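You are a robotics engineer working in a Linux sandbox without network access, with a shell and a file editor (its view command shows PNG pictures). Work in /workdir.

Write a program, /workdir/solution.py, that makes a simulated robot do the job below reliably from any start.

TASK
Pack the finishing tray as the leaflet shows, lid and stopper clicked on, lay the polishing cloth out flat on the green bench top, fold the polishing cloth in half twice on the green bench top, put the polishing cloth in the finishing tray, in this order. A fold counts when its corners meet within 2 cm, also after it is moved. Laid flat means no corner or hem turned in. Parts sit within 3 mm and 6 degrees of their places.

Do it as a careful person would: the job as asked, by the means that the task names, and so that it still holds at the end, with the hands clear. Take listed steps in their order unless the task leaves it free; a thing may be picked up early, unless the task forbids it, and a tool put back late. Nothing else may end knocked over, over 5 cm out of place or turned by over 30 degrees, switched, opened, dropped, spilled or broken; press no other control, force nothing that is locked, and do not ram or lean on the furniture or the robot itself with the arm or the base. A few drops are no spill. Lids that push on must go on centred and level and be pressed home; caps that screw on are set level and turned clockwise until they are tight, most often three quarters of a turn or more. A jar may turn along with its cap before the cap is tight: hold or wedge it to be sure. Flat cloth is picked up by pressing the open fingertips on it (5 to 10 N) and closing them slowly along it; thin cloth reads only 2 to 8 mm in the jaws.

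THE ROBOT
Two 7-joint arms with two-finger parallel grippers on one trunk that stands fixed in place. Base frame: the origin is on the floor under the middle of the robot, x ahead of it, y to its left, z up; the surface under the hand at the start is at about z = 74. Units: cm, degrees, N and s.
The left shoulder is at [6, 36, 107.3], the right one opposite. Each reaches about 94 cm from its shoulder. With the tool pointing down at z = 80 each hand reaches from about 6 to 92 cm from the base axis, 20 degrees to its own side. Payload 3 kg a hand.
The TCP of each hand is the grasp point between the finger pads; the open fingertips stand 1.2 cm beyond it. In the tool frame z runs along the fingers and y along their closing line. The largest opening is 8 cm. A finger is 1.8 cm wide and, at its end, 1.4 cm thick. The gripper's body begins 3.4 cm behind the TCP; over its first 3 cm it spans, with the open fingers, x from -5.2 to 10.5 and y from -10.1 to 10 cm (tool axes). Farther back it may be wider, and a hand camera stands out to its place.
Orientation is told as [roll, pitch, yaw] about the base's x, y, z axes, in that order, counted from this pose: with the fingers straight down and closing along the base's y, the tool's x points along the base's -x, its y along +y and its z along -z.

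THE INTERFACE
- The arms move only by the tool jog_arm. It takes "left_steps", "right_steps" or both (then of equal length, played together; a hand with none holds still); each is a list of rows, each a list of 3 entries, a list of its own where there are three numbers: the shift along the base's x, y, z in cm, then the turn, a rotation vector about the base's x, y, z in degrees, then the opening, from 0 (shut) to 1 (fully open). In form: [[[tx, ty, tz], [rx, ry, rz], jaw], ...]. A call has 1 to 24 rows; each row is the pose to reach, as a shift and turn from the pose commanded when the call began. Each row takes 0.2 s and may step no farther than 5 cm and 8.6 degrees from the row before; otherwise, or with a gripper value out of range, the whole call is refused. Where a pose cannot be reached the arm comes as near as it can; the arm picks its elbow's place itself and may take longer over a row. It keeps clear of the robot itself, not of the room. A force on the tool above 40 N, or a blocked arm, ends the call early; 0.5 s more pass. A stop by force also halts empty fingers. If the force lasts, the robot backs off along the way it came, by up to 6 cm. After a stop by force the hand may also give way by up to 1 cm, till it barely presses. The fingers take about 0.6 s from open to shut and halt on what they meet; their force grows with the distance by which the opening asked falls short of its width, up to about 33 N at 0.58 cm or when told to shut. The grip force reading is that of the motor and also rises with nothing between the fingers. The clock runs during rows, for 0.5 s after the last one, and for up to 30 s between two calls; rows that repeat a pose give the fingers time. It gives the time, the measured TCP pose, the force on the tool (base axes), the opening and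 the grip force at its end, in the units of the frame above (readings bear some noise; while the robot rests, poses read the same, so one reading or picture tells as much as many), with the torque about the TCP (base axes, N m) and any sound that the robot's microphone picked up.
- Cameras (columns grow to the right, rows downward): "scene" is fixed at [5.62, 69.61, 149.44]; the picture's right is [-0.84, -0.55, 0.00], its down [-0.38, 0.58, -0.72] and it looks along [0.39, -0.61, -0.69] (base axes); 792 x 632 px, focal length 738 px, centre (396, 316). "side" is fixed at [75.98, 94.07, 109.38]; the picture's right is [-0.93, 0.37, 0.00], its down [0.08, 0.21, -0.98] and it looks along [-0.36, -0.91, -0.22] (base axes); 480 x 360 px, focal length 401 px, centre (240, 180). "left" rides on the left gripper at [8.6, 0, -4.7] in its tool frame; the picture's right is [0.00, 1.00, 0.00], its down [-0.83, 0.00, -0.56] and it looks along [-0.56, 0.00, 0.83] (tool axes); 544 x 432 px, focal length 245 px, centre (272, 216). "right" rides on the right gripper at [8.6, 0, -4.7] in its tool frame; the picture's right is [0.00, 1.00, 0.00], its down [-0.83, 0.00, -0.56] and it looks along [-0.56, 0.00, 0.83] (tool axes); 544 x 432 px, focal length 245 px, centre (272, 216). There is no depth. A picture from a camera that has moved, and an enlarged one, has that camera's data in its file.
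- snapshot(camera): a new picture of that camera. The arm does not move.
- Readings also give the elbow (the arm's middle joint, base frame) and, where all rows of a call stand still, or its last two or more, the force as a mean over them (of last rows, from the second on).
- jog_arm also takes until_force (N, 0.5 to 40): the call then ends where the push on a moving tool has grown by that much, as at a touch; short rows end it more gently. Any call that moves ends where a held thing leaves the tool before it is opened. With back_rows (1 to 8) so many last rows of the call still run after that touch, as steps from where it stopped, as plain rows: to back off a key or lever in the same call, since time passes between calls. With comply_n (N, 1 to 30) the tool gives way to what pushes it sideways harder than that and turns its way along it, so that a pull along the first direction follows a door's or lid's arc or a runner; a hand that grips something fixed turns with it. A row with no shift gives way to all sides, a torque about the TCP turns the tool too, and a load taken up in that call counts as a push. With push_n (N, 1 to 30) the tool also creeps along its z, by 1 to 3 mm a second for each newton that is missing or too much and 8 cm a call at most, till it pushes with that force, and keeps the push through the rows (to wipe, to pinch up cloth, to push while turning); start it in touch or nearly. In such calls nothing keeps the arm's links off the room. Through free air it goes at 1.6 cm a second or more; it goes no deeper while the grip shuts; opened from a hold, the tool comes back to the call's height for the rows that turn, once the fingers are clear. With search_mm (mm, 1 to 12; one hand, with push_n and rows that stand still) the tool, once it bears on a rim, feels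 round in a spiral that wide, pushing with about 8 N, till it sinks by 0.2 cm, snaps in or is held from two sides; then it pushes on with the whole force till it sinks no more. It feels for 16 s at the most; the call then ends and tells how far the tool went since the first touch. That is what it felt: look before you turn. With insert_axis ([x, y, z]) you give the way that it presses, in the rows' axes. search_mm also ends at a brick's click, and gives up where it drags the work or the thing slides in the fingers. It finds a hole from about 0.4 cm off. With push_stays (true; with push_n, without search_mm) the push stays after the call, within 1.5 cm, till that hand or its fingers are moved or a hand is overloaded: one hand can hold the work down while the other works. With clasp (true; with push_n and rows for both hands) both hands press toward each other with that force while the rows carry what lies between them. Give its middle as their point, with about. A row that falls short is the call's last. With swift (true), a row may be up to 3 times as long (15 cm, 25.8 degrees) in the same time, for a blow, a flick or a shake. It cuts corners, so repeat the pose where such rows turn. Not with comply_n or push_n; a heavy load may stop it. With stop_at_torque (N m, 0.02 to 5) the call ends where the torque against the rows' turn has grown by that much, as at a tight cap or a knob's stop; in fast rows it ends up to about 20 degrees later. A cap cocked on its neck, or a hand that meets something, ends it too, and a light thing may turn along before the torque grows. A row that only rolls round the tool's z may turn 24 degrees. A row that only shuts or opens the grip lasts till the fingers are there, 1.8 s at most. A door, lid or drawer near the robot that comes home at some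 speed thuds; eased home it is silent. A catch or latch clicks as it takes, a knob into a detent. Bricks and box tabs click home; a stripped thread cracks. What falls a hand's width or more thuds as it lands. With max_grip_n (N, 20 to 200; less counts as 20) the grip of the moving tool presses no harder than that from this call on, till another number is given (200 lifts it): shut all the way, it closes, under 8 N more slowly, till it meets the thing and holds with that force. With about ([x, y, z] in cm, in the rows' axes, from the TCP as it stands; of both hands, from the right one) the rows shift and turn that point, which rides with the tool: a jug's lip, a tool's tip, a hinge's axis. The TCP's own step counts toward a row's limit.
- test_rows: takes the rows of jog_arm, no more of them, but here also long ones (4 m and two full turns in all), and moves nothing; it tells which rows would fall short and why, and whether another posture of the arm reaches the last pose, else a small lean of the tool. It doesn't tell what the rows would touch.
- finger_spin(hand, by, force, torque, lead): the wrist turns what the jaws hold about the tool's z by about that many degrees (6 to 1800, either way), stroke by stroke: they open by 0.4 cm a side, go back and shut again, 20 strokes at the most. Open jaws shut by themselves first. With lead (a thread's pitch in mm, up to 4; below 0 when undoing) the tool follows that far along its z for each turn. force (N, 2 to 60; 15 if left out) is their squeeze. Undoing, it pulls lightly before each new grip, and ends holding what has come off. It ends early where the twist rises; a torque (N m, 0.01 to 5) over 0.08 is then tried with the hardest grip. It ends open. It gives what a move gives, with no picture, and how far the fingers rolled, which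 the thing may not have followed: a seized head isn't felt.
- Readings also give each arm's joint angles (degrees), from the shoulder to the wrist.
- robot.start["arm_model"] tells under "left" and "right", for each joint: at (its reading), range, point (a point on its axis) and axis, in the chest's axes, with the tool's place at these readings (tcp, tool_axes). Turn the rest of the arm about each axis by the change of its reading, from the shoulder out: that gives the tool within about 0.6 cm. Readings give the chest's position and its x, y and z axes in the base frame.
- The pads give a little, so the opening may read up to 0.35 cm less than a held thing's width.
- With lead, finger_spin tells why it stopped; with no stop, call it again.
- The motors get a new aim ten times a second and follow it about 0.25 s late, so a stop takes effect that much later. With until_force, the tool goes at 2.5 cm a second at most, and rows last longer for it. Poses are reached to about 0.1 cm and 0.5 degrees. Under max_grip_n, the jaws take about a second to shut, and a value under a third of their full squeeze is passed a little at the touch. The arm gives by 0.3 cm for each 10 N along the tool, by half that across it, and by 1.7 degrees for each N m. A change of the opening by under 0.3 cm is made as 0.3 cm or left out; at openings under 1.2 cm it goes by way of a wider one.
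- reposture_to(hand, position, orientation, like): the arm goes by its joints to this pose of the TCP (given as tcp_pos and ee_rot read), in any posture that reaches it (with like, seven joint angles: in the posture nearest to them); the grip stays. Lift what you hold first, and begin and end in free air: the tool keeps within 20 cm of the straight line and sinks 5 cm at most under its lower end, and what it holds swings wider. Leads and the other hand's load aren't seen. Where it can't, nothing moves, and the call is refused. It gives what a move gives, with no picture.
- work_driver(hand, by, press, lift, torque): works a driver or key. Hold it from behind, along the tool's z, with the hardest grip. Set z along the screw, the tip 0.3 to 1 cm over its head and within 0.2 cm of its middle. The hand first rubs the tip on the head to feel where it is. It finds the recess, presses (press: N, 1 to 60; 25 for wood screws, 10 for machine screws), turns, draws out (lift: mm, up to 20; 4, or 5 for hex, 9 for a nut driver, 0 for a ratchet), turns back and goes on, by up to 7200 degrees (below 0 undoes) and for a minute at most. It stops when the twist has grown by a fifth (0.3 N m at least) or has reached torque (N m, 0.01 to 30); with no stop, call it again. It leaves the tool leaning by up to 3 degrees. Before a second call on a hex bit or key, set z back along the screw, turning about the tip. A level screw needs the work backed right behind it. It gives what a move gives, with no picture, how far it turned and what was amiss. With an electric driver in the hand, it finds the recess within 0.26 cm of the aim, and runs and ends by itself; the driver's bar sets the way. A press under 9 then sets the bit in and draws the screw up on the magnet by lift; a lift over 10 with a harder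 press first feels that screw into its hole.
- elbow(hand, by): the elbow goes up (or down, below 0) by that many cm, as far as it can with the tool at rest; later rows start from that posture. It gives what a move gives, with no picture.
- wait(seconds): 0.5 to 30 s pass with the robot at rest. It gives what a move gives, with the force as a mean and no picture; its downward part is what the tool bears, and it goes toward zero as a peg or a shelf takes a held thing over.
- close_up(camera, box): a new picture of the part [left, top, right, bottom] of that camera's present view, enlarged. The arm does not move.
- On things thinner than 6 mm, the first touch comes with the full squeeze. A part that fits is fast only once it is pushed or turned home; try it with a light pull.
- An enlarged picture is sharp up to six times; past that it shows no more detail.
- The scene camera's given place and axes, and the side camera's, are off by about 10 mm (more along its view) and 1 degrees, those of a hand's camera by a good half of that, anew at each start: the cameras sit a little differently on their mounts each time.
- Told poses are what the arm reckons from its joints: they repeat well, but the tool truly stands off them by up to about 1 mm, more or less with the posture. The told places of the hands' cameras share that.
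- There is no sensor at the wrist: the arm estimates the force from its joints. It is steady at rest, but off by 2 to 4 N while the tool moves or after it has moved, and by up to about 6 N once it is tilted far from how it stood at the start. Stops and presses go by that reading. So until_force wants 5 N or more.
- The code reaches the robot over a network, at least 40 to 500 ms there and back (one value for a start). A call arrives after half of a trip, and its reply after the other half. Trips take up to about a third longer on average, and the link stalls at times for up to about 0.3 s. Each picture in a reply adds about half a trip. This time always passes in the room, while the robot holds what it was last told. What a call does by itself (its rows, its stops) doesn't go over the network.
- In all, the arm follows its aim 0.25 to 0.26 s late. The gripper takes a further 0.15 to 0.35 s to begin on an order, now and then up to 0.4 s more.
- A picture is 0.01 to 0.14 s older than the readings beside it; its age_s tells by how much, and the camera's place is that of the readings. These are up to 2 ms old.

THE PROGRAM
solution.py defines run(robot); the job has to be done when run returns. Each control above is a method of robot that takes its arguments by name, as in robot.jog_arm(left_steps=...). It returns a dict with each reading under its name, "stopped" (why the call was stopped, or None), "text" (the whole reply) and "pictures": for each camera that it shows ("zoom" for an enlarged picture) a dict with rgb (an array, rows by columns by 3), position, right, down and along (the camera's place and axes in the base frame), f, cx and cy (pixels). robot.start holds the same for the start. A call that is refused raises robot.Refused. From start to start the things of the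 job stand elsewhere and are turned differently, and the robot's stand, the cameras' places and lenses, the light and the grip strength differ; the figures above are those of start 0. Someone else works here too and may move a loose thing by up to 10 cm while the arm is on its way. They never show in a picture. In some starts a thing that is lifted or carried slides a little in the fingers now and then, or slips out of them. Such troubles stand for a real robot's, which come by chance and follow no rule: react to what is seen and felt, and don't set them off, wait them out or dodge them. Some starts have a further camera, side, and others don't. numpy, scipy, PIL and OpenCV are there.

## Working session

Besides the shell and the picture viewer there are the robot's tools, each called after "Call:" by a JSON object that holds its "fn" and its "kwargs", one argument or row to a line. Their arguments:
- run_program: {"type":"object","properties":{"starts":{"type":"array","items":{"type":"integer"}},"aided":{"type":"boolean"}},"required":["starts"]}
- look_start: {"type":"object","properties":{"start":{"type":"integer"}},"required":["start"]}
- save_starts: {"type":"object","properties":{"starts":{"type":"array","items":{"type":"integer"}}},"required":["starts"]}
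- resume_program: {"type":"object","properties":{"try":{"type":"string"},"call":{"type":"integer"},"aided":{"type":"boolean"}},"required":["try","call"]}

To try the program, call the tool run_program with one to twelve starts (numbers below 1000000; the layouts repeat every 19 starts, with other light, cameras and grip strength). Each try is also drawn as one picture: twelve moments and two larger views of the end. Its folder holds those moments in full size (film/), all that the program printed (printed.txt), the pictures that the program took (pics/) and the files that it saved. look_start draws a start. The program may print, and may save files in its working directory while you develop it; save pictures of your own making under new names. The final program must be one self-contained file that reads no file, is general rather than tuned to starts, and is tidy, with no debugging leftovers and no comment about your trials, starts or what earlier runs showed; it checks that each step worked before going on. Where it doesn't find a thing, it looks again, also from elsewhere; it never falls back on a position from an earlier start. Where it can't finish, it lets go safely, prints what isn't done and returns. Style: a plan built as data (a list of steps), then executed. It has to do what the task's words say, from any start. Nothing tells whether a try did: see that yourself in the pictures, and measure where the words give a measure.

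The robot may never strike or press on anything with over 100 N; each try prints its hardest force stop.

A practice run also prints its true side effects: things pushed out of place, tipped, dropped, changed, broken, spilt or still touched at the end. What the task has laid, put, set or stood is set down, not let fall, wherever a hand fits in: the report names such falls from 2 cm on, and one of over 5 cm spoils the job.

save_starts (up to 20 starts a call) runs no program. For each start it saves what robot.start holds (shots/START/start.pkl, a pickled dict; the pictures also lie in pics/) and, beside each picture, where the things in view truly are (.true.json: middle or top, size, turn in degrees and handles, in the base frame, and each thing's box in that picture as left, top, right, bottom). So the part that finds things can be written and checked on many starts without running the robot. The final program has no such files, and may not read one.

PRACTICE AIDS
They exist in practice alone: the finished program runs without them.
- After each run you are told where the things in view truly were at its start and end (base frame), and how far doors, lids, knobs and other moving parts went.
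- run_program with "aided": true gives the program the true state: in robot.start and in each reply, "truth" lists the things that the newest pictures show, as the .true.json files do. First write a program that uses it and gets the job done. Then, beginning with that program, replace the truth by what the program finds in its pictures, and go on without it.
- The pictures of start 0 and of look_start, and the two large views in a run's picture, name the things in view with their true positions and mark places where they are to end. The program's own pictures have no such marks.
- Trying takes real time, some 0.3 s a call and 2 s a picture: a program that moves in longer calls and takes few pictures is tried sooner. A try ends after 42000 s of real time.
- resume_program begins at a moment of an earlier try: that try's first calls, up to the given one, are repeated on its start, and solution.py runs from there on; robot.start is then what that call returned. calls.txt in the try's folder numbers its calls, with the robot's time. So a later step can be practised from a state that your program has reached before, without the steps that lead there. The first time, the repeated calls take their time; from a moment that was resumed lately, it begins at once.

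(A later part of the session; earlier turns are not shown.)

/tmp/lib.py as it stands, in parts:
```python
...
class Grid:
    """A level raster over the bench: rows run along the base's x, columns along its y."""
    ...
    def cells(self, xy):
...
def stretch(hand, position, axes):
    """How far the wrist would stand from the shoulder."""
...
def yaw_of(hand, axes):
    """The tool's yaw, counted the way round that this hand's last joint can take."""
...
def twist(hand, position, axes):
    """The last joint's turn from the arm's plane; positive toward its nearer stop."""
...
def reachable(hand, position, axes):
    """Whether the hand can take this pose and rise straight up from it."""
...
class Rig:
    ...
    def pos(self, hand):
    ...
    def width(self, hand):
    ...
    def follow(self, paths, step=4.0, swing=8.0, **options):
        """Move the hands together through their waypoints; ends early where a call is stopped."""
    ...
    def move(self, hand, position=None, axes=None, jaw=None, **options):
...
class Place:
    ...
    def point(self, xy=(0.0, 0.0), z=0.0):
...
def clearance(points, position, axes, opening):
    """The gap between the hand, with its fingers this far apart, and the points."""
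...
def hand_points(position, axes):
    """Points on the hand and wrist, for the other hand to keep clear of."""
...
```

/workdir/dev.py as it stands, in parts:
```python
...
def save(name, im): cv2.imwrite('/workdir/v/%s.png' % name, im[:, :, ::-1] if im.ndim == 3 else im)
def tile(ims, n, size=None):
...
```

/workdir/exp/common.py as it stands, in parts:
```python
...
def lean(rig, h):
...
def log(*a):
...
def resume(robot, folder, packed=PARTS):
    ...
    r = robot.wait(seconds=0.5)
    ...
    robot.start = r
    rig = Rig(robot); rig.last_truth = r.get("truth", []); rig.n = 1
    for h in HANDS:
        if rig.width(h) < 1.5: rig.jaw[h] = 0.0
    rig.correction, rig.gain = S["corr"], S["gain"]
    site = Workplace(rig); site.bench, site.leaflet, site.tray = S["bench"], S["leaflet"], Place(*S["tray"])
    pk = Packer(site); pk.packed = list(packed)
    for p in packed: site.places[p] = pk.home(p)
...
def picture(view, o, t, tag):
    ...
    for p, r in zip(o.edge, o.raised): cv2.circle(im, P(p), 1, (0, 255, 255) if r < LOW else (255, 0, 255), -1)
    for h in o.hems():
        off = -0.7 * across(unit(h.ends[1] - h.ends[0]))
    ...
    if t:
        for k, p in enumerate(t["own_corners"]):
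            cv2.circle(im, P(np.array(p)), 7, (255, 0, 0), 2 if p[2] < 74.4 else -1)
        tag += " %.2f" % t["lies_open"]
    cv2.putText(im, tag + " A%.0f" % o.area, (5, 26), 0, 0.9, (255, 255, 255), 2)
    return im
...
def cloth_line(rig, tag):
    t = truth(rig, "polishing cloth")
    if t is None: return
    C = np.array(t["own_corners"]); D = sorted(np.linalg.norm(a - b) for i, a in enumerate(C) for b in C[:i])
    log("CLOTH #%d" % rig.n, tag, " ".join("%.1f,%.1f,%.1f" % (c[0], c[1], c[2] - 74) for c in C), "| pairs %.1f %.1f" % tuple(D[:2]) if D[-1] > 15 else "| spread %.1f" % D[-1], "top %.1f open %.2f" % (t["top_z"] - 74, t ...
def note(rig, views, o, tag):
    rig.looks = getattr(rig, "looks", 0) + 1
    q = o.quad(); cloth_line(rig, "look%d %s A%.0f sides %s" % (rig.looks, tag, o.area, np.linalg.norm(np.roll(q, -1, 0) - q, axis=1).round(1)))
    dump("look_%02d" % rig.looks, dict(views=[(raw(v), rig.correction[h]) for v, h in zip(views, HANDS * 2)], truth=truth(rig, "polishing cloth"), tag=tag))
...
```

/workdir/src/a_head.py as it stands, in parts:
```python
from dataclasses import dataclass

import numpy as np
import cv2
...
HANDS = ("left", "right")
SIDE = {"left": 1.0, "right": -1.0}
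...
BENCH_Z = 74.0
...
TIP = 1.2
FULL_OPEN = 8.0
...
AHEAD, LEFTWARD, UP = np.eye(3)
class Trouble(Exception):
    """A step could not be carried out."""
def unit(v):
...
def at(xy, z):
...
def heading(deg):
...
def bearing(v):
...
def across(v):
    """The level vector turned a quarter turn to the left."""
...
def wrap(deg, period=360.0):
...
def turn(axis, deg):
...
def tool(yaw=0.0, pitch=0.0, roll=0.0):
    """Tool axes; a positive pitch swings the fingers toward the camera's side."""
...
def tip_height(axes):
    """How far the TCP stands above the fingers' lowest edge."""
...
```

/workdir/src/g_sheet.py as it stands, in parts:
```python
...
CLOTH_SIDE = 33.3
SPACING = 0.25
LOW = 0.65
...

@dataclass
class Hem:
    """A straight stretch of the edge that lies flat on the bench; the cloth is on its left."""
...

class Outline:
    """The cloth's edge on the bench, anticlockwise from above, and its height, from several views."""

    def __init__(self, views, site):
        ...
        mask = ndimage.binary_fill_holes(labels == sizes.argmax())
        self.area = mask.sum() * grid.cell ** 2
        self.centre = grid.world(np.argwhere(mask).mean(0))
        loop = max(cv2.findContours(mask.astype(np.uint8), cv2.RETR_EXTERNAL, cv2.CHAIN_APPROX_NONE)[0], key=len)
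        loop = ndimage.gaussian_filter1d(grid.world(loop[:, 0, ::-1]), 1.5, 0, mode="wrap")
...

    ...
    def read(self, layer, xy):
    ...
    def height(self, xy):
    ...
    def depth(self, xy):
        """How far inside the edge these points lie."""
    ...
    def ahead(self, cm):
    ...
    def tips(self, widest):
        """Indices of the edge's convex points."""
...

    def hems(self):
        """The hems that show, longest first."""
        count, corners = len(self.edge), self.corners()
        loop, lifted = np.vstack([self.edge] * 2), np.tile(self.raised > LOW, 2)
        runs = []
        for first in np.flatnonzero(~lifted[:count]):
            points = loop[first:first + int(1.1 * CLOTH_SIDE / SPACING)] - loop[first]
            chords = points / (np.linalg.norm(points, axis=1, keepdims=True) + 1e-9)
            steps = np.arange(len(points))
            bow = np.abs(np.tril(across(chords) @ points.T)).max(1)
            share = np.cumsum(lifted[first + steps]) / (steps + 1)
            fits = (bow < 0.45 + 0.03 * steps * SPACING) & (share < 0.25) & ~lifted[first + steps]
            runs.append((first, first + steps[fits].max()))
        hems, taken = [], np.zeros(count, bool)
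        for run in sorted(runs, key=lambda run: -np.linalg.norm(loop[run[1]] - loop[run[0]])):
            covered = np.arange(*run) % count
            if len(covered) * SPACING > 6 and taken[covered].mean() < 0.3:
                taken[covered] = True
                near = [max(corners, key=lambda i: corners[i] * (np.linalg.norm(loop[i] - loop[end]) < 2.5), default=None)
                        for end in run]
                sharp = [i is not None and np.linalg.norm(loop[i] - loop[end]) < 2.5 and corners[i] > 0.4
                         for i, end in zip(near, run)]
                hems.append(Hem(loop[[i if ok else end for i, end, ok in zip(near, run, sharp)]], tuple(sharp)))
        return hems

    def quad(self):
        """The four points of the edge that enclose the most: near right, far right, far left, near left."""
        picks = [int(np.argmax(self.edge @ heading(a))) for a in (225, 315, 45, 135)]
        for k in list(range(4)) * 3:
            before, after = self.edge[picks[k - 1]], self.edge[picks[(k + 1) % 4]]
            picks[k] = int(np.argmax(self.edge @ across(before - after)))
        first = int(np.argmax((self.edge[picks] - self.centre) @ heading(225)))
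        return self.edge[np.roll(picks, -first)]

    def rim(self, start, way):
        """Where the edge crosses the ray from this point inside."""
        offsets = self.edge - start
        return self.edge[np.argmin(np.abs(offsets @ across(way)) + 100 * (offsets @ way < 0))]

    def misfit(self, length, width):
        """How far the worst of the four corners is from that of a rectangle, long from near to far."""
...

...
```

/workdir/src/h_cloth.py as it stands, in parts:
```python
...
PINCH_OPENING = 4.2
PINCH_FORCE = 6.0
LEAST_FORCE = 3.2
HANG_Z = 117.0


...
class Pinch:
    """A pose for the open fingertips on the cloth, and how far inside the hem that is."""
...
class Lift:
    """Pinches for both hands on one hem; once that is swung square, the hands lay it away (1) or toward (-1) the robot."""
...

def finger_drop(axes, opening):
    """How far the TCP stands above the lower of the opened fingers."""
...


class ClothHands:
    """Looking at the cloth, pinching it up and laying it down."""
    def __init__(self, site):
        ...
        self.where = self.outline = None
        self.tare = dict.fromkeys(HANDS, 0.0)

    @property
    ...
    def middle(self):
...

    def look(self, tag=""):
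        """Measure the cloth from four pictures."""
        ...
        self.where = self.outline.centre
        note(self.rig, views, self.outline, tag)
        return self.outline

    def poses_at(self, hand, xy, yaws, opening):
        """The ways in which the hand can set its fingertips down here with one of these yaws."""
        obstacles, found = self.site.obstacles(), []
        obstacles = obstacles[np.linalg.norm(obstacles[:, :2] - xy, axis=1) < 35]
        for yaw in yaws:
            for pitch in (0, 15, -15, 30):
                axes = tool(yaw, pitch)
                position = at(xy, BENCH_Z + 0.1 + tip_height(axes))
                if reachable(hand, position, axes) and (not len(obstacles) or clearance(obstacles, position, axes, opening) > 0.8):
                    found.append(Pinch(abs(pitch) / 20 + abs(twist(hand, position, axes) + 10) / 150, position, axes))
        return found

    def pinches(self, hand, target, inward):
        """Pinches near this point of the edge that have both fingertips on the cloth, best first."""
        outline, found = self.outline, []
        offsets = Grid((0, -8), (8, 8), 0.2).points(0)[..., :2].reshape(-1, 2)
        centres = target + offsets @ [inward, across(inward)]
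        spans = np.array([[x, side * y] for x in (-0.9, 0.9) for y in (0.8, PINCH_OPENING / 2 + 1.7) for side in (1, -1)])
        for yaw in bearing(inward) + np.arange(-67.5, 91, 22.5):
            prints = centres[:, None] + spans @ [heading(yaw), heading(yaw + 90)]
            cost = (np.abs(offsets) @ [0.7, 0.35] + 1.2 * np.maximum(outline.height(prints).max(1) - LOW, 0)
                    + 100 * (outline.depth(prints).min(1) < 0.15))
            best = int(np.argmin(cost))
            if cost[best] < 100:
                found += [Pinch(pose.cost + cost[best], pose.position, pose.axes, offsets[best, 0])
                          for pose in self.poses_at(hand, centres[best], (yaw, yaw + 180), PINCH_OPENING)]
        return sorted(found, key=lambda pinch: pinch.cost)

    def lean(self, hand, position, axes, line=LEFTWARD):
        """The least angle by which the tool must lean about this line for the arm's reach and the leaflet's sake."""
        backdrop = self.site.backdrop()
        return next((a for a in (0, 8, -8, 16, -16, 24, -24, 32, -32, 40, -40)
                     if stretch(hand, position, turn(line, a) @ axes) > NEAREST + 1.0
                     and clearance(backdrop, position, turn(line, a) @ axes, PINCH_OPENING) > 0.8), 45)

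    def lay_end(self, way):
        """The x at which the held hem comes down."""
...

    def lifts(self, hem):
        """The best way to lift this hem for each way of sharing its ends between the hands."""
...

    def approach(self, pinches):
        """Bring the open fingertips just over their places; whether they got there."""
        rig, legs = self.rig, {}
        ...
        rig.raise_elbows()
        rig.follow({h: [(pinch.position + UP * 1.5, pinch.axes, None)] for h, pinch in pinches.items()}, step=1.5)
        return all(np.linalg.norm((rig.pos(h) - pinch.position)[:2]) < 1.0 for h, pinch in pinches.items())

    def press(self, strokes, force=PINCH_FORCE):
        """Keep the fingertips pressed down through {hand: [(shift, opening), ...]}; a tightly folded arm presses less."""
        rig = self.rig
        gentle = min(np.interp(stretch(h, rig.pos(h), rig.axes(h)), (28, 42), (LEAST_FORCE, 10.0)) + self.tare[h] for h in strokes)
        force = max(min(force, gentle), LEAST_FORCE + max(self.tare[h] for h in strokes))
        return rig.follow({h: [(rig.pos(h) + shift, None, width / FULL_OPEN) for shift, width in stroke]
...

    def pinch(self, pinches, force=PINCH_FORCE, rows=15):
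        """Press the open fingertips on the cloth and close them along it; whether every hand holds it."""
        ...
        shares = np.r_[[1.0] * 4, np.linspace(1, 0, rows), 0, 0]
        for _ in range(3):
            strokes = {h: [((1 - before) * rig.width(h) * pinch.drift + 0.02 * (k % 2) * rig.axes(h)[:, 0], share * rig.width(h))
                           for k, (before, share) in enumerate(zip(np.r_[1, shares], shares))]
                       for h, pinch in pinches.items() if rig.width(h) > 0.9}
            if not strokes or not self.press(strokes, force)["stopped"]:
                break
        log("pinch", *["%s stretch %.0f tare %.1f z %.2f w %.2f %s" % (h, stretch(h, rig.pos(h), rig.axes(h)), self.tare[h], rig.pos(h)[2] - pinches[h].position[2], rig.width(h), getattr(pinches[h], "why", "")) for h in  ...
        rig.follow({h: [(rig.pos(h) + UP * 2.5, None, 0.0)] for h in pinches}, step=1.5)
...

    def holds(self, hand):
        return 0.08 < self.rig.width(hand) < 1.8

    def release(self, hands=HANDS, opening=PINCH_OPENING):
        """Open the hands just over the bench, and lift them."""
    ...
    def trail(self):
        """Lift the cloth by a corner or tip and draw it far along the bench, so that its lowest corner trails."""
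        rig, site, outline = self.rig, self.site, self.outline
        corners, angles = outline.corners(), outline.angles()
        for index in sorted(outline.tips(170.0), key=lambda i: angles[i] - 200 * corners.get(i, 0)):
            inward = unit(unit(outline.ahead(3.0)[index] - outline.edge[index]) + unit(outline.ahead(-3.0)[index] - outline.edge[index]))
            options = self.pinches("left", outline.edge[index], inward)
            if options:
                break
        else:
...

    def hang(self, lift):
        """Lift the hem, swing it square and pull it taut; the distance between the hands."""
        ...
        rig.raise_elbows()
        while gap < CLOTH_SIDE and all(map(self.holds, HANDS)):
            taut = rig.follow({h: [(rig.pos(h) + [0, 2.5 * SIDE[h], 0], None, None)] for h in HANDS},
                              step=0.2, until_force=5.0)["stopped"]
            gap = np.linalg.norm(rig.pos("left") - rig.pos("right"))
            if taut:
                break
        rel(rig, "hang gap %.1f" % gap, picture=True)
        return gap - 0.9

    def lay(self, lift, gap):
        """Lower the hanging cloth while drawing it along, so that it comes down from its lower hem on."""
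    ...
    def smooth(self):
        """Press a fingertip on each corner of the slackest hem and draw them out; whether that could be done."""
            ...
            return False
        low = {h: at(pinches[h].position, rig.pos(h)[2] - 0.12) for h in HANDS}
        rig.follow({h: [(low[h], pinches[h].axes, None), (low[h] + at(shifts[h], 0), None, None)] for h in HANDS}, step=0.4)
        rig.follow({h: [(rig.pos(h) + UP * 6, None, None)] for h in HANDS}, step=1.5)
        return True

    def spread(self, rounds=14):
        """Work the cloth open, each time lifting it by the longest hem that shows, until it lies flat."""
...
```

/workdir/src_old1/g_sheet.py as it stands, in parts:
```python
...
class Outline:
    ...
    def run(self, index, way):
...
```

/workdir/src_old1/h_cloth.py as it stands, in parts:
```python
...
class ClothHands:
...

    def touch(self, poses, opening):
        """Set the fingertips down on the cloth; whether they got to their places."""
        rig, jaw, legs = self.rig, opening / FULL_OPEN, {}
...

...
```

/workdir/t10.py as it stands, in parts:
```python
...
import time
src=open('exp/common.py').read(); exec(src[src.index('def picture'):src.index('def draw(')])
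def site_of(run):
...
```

```bash
cd /workdir && python3 - <<'E'
s=open('src/g_sheet.py').read()
a=s.index('@dataclass\nclass Hem'); b=s.index('class Outline')
s=s[:a]+'''def extent(points):
    """The shorter and the longer side of the smallest rectangle round these points."""
    return np.sort(cv2.minAreaRect(np.asarray(points, np.float32))[1])


@dataclass(eq=False)
class Anchor:
    """A point of the edge to lift the cloth by, and how much it looks like a corner and like a hem (0 to 1)."""
    point: np.ndarray
    inward: np.ndarray
    angle: float
    corner: float
    hem: float


'''+s[b:]
a=s.index('    def hems(self)'); b=s.index('    def quad(self)')
s=s[:a]+'''    def hems(self):
        """The first and last index of each straight stretch of the edge that lies flat, longest first."""
        count = len(self.edge)
        loop, lifted = np.vstack([self.edge] * 2), np.tile(self.raised > LOW, 2)
        runs = []
        for first in np.flatnonzero(~lifted[:count]):
            points = loop[first:first + int(1.1 * CLOTH_SIDE / SPACING)] - loop[first]
            chords = points / (np.linalg.norm(points, axis=1, keepdims=True) + 1e-9)
            steps = np.arange(len(points))
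            bow = np.abs(np.tril(across(chords) @ points.T)).max(1)
            share = np.cumsum(lifted[first + steps]) / (steps + 1)
            fits = (bow < 0.45 + 0.03 * steps * SPACING) & (share < 0.25) & ~lifted[first + steps]
            runs.append((first, first + steps[fits].max()))
        hems, taken = [], np.zeros(count, bool)
        for first, last in sorted(runs, key=lambda run: -np.linalg.norm(loop[run[1]] - loop[run[0]])):
            covered = np.arange(first, last) % count
            if len(covered) * SPACING > 6 and taken[covered].mean() < 0.3:
                taken[covered] = True
                hems.append((first, last % count))
        return hems

    def anchors(self):
        """The corners, the ends of the hems and the other tips of the edge."""
        corners, angles, found = self.corners(), self.angles(), []
        flat = ndimage.uniform_filter1d((self.raised < LOW).astype(float), 17, mode="wrap")
        inward = across(self.ahead(3.0) - self.ahead(-3.0))
        likely = sorted((i for i in corners if corners[i] > 0.3), key=corners.get, reverse=True)
        for i in [*likely, *np.ravel(self.hems()), *self.tips(150.0)]:
            if all(np.linalg.norm(self.edge[i] - other.point) > 2.5 for other in found):
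                found.append(Anchor(self.edge[i], unit(inward[i]), angles[i], corners.get(i, 0.0), min(2 * flat[i], 1.0)))
        return found

    def promise(self, first, second):
        """The share of the cloth that should lie open after it has been lifted by these two anchors."""
        span, both = np.linalg.norm(second.point - first.point), first.corner * second.corner
        gaps = np.linalg.norm(np.linspace(first.point, second.point, 20)[:, None] - self.edge, axis=-1)
        along_hem = np.mean((gaps.min(1) < 1.8) & (self.raised[gaps.argmin(1)] < LOW))
        along_edge = np.mean(gaps.min(1) < 1.8)
        by_chord = 0.22 + 0.006 * min(span, 36.0) + 0.05 * (first.hem + second.hem)
        if span > CLOTH_SIDE + 2:
            return by_chord - 0.02 * max(span - 38.0, 0.0)
        by_hem = 0.33 + 0.016 * span
        by_corners = 0.6 + 0.2 * along_edge * (span > CLOTH_SIDE - 5)
        gain = max(min(1.25 * along_hem, 1.0) ** 2 * (by_hem - by_chord), both * (by_corners - by_chord))
        return by_chord + gain + 0.04 * (first.corner + second.corner)

'''+s[b:]
s=s.replace('''        self.area = mask.sum() * grid.cell ** 2
''','''        self.area = mask.sum() * grid.cell ** 2
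        self.openness = self.area / CLOTH_SIDE ** 2
''')
a=s.index('    def misfit(self')
s=s[:a]+'''    def slack(self):
        """How far the worst of the four corners is from that of the taut square."""
        quad = self.quad()
        quad -= quad.mean(0)
        ideal = np.array([[-1, -1], [1, -1], [1, 1], [-1, 1]]) * CLOTH_SIDE / 2
        spin = np.degrees(np.arctan2(np.sum(across(ideal) * quad), np.sum(ideal * quad)))
        return np.linalg.norm(quad - ideal @ turn(UP, spin)[:2, :2].T, axis=1).max()

    def is_open(self):
        """Whether all four corners lie out, though there may be slack between them."""
        angles = self.angles()
        sharp = self.edge[[i for i in self.tips(125.0) if abs(angles[i] - 88) < 20]]
        return self.openness > 0.85 and all(np.linalg.norm(sharp - corner, axis=1).min(initial=9) < 1.0 for corner in self.quad())

    def is_flat(self):
        return self.openness > 0.965 and self.slack() < 0.9
'''
open('src/g_sheet.py','w').write(s)

s=open('src/h_cloth.py').read()
a=s.index('    def poses_at(self'); b=s.index('    def lean(self')
s=s[:a]+'''    def poses_at(self, hand, xy, yaws, opening):
        """The ways in which the hand can set its fingertips down here with one of these yaws."""
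        obstacles, found = self.site.obstacles(), []
        obstacles = obstacles[np.linalg.norm(obstacles[:, :2] - xy, axis=1) < 35]
        for yaw in yaws:
            for pitch in (0, 15, -15, 30):
                axes = tool(yaw, pitch)
                position = fingertips_at(xy, axes)
                cramped = max(0.0, 34.0 - stretch(hand, position, axes))
                if (cramped < 7.0 and reachable(hand, position, axes)
                        and (not len(obstacles) or clearance(obstacles, position, axes, opening) > 0.8)):
                    cost = abs(pitch) / 30 + abs(twist(hand, position, axes) + 10) / 150 + cramped / 3
                    found.append(Pinch(cost, position, axes, opening))
        return found

    def pinches(self, hand, target, inward, margin=0.1):
        """Pinches near this point of the edge that have both fingertips that far inside the cloth, best first."""
        outline, found = self.outline, []
        offsets = Grid((-8, -8), (8, 8), 0.2).points(0)[..., :2].reshape(-1, 2)
        offsets = offsets[outline.depth(target + offsets @ [inward, across(inward)]) > 0.8 + margin]
        centres = target + offsets @ [inward, across(inward)]
        opening = PINCH_OPENING + 0.8 * any(np.linalg.norm(target - xy) < 7 for xy in self.missed)
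        spans = np.array([[x, side * y] for side in (1, -1) for x in (-0.9, 0.9) for y in (0.8, opening / 2, opening / 2 + 1.5)])
        shunned = sum(2.0 * (np.linalg.norm(centres - xy, axis=1) < 1.5) for xy in self.missed)
        for yaw in bearing(inward) + np.arange(-67.5, 91, 22.5):
            prints = centres[:, None] + spans @ [heading(yaw), heading(yaw + 90)]
            cost = (np.abs(offsets) @ [0.6, 0.35] + 1.2 * np.maximum(outline.height(prints).max(1) - LOW, 0)
                    + shunned + 100 * (outline.depth(prints).min(1) < margin))
            if cost.min(initial=100) < 100:
                best = int(np.argmin(cost))
                found += [Pinch(pose.cost + cost[best], pose.position, pose.axes, opening, offsets[best, 0])
                          for pose in self.poses_at(hand, centres[best], (yaw, yaw + 180), opening)]
        return sorted(found, key=lambda pinch: pinch.cost)

'''+s[b:]
a=s.index('    def lifts(self'); b=s.index('    def approach(self')
s=s[:a]+'''    def lifts(self, first, second, top_only):
        """The best way to lift the cloth by two anchors for each way of sharing them between the hands.

        Fingertips that keep off the edge take the top layer only, which opens a doubled cloth.
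        """
        outline, span = self.outline, np.linalg.norm(second.point - first.point)
        if (outline.centre - first.point) @ across(second.point - first.point) < 0:
            first, second = second, first
        inward, promise = across(unit(second.point - first.point)), outline.promise(first, second)
        for way, ends in ((-1, (first, second)), (1, (second, first))):
            spin = wrap(90 - bearing(ends[0].point - ends[1].point))
            if abs(spin) > 115:
                continue
            options = {h: [] for h in HANDS}
            for h, end in zip(HANDS, ends):
                landing = np.array([self.lay_end(way), self.middle[1] + SIDE[h] * (span / 2 - 3), BENCH_Z + 2])
                for pinch in self.pinches(h, end.point, inward, 1.5 if top_only and end.angle > 65 else 0.1):
                    yaw = yaw_of(h, pinch.axes) + spin
                    if -185 < SIDE[h] * yaw < 50 and len(options[h]) < 24:
                        pinch.cost += abs(self.lean(h, landing, tool(yaw))) / 16 + (promise > 0.8) * abs(wrap(yaw, 180)) / 20
                        options[h].append(pinch)
            for a, b in sorted(product(*options.values()), key=lambda pair: pair[0].cost + pair[1].cost):
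                if clearance(hand_points(a.position, a.axes), b.position, b.axes, b.opening) > 1.8:
                    yield Lift(a.cost + b.cost + abs(spin) / 90 - 40 * promise, {"left": a, "right": b}, spin, way, promise > 0.8)
                    break

    def best_lift(self, top_only):
        outline, best = self.outline, None
        pairs = [pair for pair in combinations(outline.anchors(), 2) if np.linalg.norm(pair[0].point - pair[1].point) > 12.5]
        for pair in sorted(pairs, key=lambda pair: -outline.promise(*pair))[:12]:
            if best is not None and 4 - 40 * outline.promise(*pair) > best.cost:
                break
            best = min(filter(None, [best, *self.lifts(*pair, top_only)]), key=lambda lift: lift.cost, default=None)
        return best

'''+s[b:]
s=s.replace('''def finger_drop(''','''def fingertips_at(xy, axes):
    """The TCP's position when the fingertips rest on the cloth at this point."""
    return at(xy - TIP * axes[:2, 2], BENCH_Z + 0.1 + tip_height(axes))


def finger_drop(''')
s=s.replace('''        self.tare = dict.fromkeys(HANDS, 0.0)
''','''        self.tare, self.missed = {}, []
''')
s=s.replace('''step=1.5)
        return all(np.linalg.norm((rig.pos(h) - pinch.position)[:2]) < 1.0 for h, pinch in pinches.items())
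''','''step=1.5)
        if any(np.linalg.norm((rig.pos(h) - pinch.position)[:2]) > 1.0 for h, pinch in pinches.items()):
            return False
        self.tare = {h: float(np.clip(rig.force(h)[2], -1.5, 1.5)) for h in pinches}
        for h, pinch in pinches.items():
            rig.move(h, pinch.position + UP * 0.05, pinch.axes, step=0.3, until_force=6.0)
        return True
''').replace('"""Bring the open fingertips just over their places; whether they got there."""','"""Set the fingertips down on the cloth; whether they got to their places."""').replace("def approach(","def touch(")
a=s.index('    def pinch(self'); b=s.index('    def holds(self')
s=s[:a]+'''    def pinch(self, pinches, force=PINCH_FORCE):
        """Press the open fingertips on the cloth and close them along it; whether every hand holds it."""
        rig, shares = self.rig, np.r_[[1.0] * 4, np.linspace(1, 0, 15), 0, 0]
        if self.touch(pinches):
            for _ in range(3):
                strokes = {h: [((1 - before) * rig.width(h) * pinch.drift + 0.02 * (k % 2) * rig.axes(h)[:, 0], share * rig.width(h))
                               for k, (before, share) in enumerate(zip(np.r_[1, shares], shares))]
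                           for h, pinch in pinches.items() if rig.width(h) > 0.9}
                if not strokes or not self.press(strokes, force)["stopped"]:
                    break
                force = LEAST_FORCE
            log("pinch", *["%s stretch %.0f tare %.1f z %.2f w %.2f" % (h, stretch(h, rig.pos(h), rig.axes(h)), self.tare[h], rig.pos(h)[2] - pinches[h].position[2], rig.width(h)) for h in pinches])
            rig.follow({h: [(rig.pos(h) + UP * 2.5, None, 0.0)] for h in pinches}, step=1.5)
        missed = [pinch.position[:2] for h, pinch in pinches.items() if not self.holds(h)]
        self.missed = missed and self.missed + missed
        return not missed

'''+s[b:]
a=s.index('        corners, angles = outline.corners(), outline.angles()\n        for index'); b=s.index('            if options:\n                break')
s=s[:a]+'''        for anchor in sorted(outline.anchors(), key=lambda anchor: anchor.angle - 100 * (anchor.corner + anchor.hem)):
            options = self.pinches("left", anchor.point, anchor.inward)
'''+s[b:]
s=s.replace('''        while gap < CLOTH_SIDE and all(map(self.holds, HANDS)):
            taut = rig.follow({h: [(rig.pos(h) + [0, 2.5 * SIDE[h], 0], None, None)] for h in HANDS},
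                              step=0.2, until_force=5.0)["stopped"]
            gap = np.linalg.norm(rig.pos("left") - rig.pos("right"))
            if taut:
                break
''','''        for _ in range(3):
            taut = rig.follow({h: [(rig.pos(h) + [0, np.clip(21 - gap / 2, 0.5, 5.5) * SIDE[h], 0], None, None)] for h in HANDS},
                              step=0.25, until_force=5.0)["stopped"]
            gap = np.linalg.norm(rig.pos("left") - rig.pos("right"))
            if taut or gap > 41 or not all(map(self.holds, HANDS)):
                break
''')
s=s.replace('''        low = {h: at(pinches[h].position, rig.pos(h)[2] - 0.12) for h in HANDS}
        rig.follow({h: [(low[h], pinches[h].axes, None), (low[h] + at(shifts[h], 0), None, None)] for h in HANDS}, step=0.4)
''','''        shares = np.r_[[0.0] * 4, np.linspace(0, 1, 12)]
        self.press({h: [(share * at(shifts[h], 0), 0.0) for share in shares] for h in HANDS}, LEAST_FORCE)
''')
s=s.replace('''        for h in HANDS:
            rig.move(h, rig.pos(h) - UP * 1.2, step=0.25, until_force=5.0)
        widths = [*np.linspace(0, PINCH_OPENING + 0.4, 7), PINCH_OPENING + 0.4]
        rig.follow({h: [(rig.pos(h) + [0, SIDE[h] * 0.4 * w, -0.1], None, w / FULL_OPEN) for w in widths] for h in HANDS})
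''','''        self.tare = {h: float(np.clip(rig.force(h)[2], -1.5, 1.5)) for h in HANDS}
        rig.follow({h: [(rig.pos(h) - UP * 0.55, None, None)] for h in HANDS}, step=0.3)
        shares = np.r_[0, 0, np.linspace(0, 1, 9), 1]
        self.press({h: [(LEFTWARD * SIDE[h] * 0.4 * width, width) for width in shares * (lift.pinches[h].opening + 0.4)]
                    for h in HANDS}, LEAST_FORCE)
''')
a=s.index('    def spread(self')
s=s[:a]+'''    def spread(self):
        """Work the cloth open, each time lifting it by the two points that promise most, until it lies flat."""
        widest, stalled, smoothings = 0.0, 0, 0
        for _ in range(ROUNDS):
            outline = self.look()
            if outline.is_flat():
                return
            if outline.is_open() and smoothings < 2 and self.smooth():
                tag("smooth")
                smoothings += 1
                continue
            stalled = 0 if outline.openness > min(widest + 0.04, 0.75) else stalled + 1
            widest, smoothings = max(widest, outline.openness), 0
            lift = self.best_lift(stalled % 2 == 1 and not self.missed) if stalled < 4 else None
            if lift is None:
                tag("trail")
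                widest = 0.0
                self.trail()
            elif self.pinch(lift.pinches):
                tag(("away" if lift.way > 0 else "toward") + "W" * lift.whole + " %.0f" % lift.cost)
                self.lay(lift, self.hang(lift))
            else:
                tag("miss")
                self.release()
        if not self.look().is_flat():
            raise Trouble("the cloth does not lie flat")
'''
s=s.replace('def look(self, tag=""):','def look(self):').replace("note(self.rig, views, self.outline, tag)","note(self.rig, views, self.outline)").replace("HANG_Z = 117.0","HANG_Z = 117.0\nROUNDS = 14")
open('src/h_cloth.py','w').write(s)
s=open('src/a_head.py').read()
s=s.replace("from dataclasses import dataclass\n","from dataclasses import dataclass\nfrom itertools import combinations, product\n")
open('src/a_head.py','w').write(s)

s=open('exp/common.py').read()
a=s.index('    for h in o.hems():'); b=s.index('    if t:\n        for k, p in enumerate(t["own')
s=s[:a]+'''    for an in o.anchors(): cv2.circle(im, P(an.point - 0.8 * an.inward), int(3 + 4 * an.corner), (0, 255, 0) if an.hem > .5 else (255, 255, 255), -1)
'''+s[b:]
s=s.replace('''def note(rig, views, o, tag):
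''','''_tag = [""]
def tag(t): _tag[0] = t; log("move", t)
def note(rig, views, o):
    tag = _tag[0]; _tag[0] = ""
''').replace('''"look%d %s A%.0f sides %s" % (rig.looks, tag, o.area, np.linalg.norm(np.roll(q, -1, 0) - q, axis=1).round(1)))''','''"look%d %s A%.2f slack %.1f ext %s" % (rig.looks, tag, o.openness, o.slack(), extent(o.edge).round(1)))''').replace('tag + " A%.0f" % o.area','tag + " A%.2f" % o.openness')
s=s.replace('''    if t is None: return
    C =''','''    if t is None: return log("CLOTH #%d" % rig.n, tag)
    C =''')
open('exp/common.py','w').write(s)
E
cat > t11.py <<'E'
from t10 import *
ims=[]
for f in sys.argv[1:]:
    o,views,L,site=outline(f); ch=ClothHands(site); ch.outline=o
    t0=time.time(); l=ch.best_lift(False)
    im=picture(views[0],o,L['truth'],f[-6:-4]+(' %d %.0f'%(l.way,l.cost) if l else '')); g=Grid(o.centre-26,o.centre+26,0.1)
    if l:
        print(f[-19:],round(time.time()-t0,1),round(l.cost,1),'way',l.way,'spin',round(l.spin),l.whole,[(round(yaw_of(h,p.axes)),round(np.degrees(np.arccos(-p.axes[2,2]))),round(stretch(h,p.position,p.axes))) for h,p in l.pinches.items()])
        for h,p in l.pinches.items():
            for s in (1,-1):
                q=np.array([g.cells(p.position[:2]+TIP*p.axes[:2,2]+x*unit(p.axes[:2,0])+s*y*p.axes[:2,1])[::-1] for x,y in ((-.9,2.1),(.9,2.1),(.9,3.5),(-.9,3.5))]).astype(np.int32)
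                cv2.fillConvexPoly(im,q,(0,0,255) if h=='left' else (0,0,0))
    else: print(f[-19:],'none')
    ims.append(cv2.resize(im,(300,300),interpolation=cv2.INTER_AREA))
save('a',tile(ims,6))
E
python3 t11.py runs/041_start0/look_{01,02,03,04,05,08,09,10,11}.pkl runs/041_start7/look_{01,02,03,05,06,07,08,09,11}.pkl runs/041_start3/look_{01,03,05,07,09,11}.pkl
```

```text
_start0/look_01.pkl none
_start0/look_02.pkl 0.6 -12.9 way -1 spin 6 False [(-6, 0, 34), (84, 0, 52)]
_start0/look_03.pkl 0.5 -14.7 way -1 spin 12 False [(10, 0, 38), (100, 0, 49)]
_start0/look_04.pkl 2.3 -9.1 way 1 spin -5 False [(-107, 0, 35), (5, 0, 57)]
_start0/look_05.pkl 0.7 -14.1 way -1 spin -9 False [(9, 15, 37), (9, 0, 50)]
_start0/look_08.pkl 0.7 -17.6 way -1 spin -108 False [(40, 15, 34), (85, 15, 64)]
_start0/look_09.pkl 0.4 -25.7 way 1 spin 28 False [(-28, 0, 46), (-28, 0, 34)]
_start0/look_10.pkl 0.3 -26.7 way -1 spin 92 True [(-70, 0, 46), (88, 30, 59)]
_start0/look_11.pkl 0.5 -28.9 way -1 spin 6 True [(-6, 15, 33), (-6, 30, 36)]
_start7/look_01.pkl 1.8 -2.4 way -1 spin 52 False [(-187, 0, 53), (15, 15, 62)]
_start7/look_02.pkl 1.5 -11.5 way -1 spin 16 False [(-38, 30, 36), (74, 0, 45)]
_start7/look_03.pkl 0.1 -19.4 way -1 spin -57 False [(-33, 15, 33), (12, 15, 55)]
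_start7/look_05.pkl 0.5 -23.0 way -1 spin 79 False [(-34, 0, 35), (101, 0, 42)]
_start7/look_06.pkl 0.2 -24.5 way -1 spin -77 False [(-103, 0, 46), (32, 15, 40)]
_start7/look_07.pkl 0.9 -14.3 way 1 spin 37 False [(-37, 15, 33), (98, 15, 34)]
_start7/look_08.pkl 0.9 -11.8 way 1 spin -5 False [(27, 30, 36), (27, 0, 43)]
_start7/look_09.pkl 0.7 -15.8 way -1 spin -8 False [(-14, 30, 33), (-14, 0, 45)]
_start7/look_11.pkl 0.2 -24.3 way -1 spin -84 False [(-6, 0, 38), (84, 0, 38)]
_start3/look_01.pkl none
_start3/look_03.pkl 1.0 -12.1 way -1 spin 13 False [(9, 0, 37), (32, 0, 57)]
_start3/look_05.pkl 0.1 -17.2 way -1 spin -6 False [(6, 0, 39), (-16, 0, 61)]/workdir/t11.py:8: RuntimeWarning: invalid value encountered in arccos
  print(f[-19:],round(time.time()-t0,1),round(l.cost,1),'way',l.way,'spin',round(l.spin),l.whole,[(round(yaw_of(h,p.axes)),round(np.degrees(np.arccos(-p.axes[2,2]))),round(stretch(h,p.position,p.axes))) for h,p in l.pinches.items()])
Traceback (most recent call last):
  File "/workdir/t11.py", line 8, in <module>
    print(f[-19:],round(time.time()-t0,1),round(l.cost,1),'way',l.way,'spin',round(l.spin),l.whole,[(round(yaw_of(h,p.axes)),round(np.degrees(np.arccos(-p.axes[2,2]))),round(stretch(h,p.position,p.axes))) for h,p in l.pinches.items()])
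                                                                                                                             ~~~~~^^^^^^^^^^^^^^^^^^^^^^^^^^^^^^^^^^^^^
ValueError: cannot convert float NaN to integer
```

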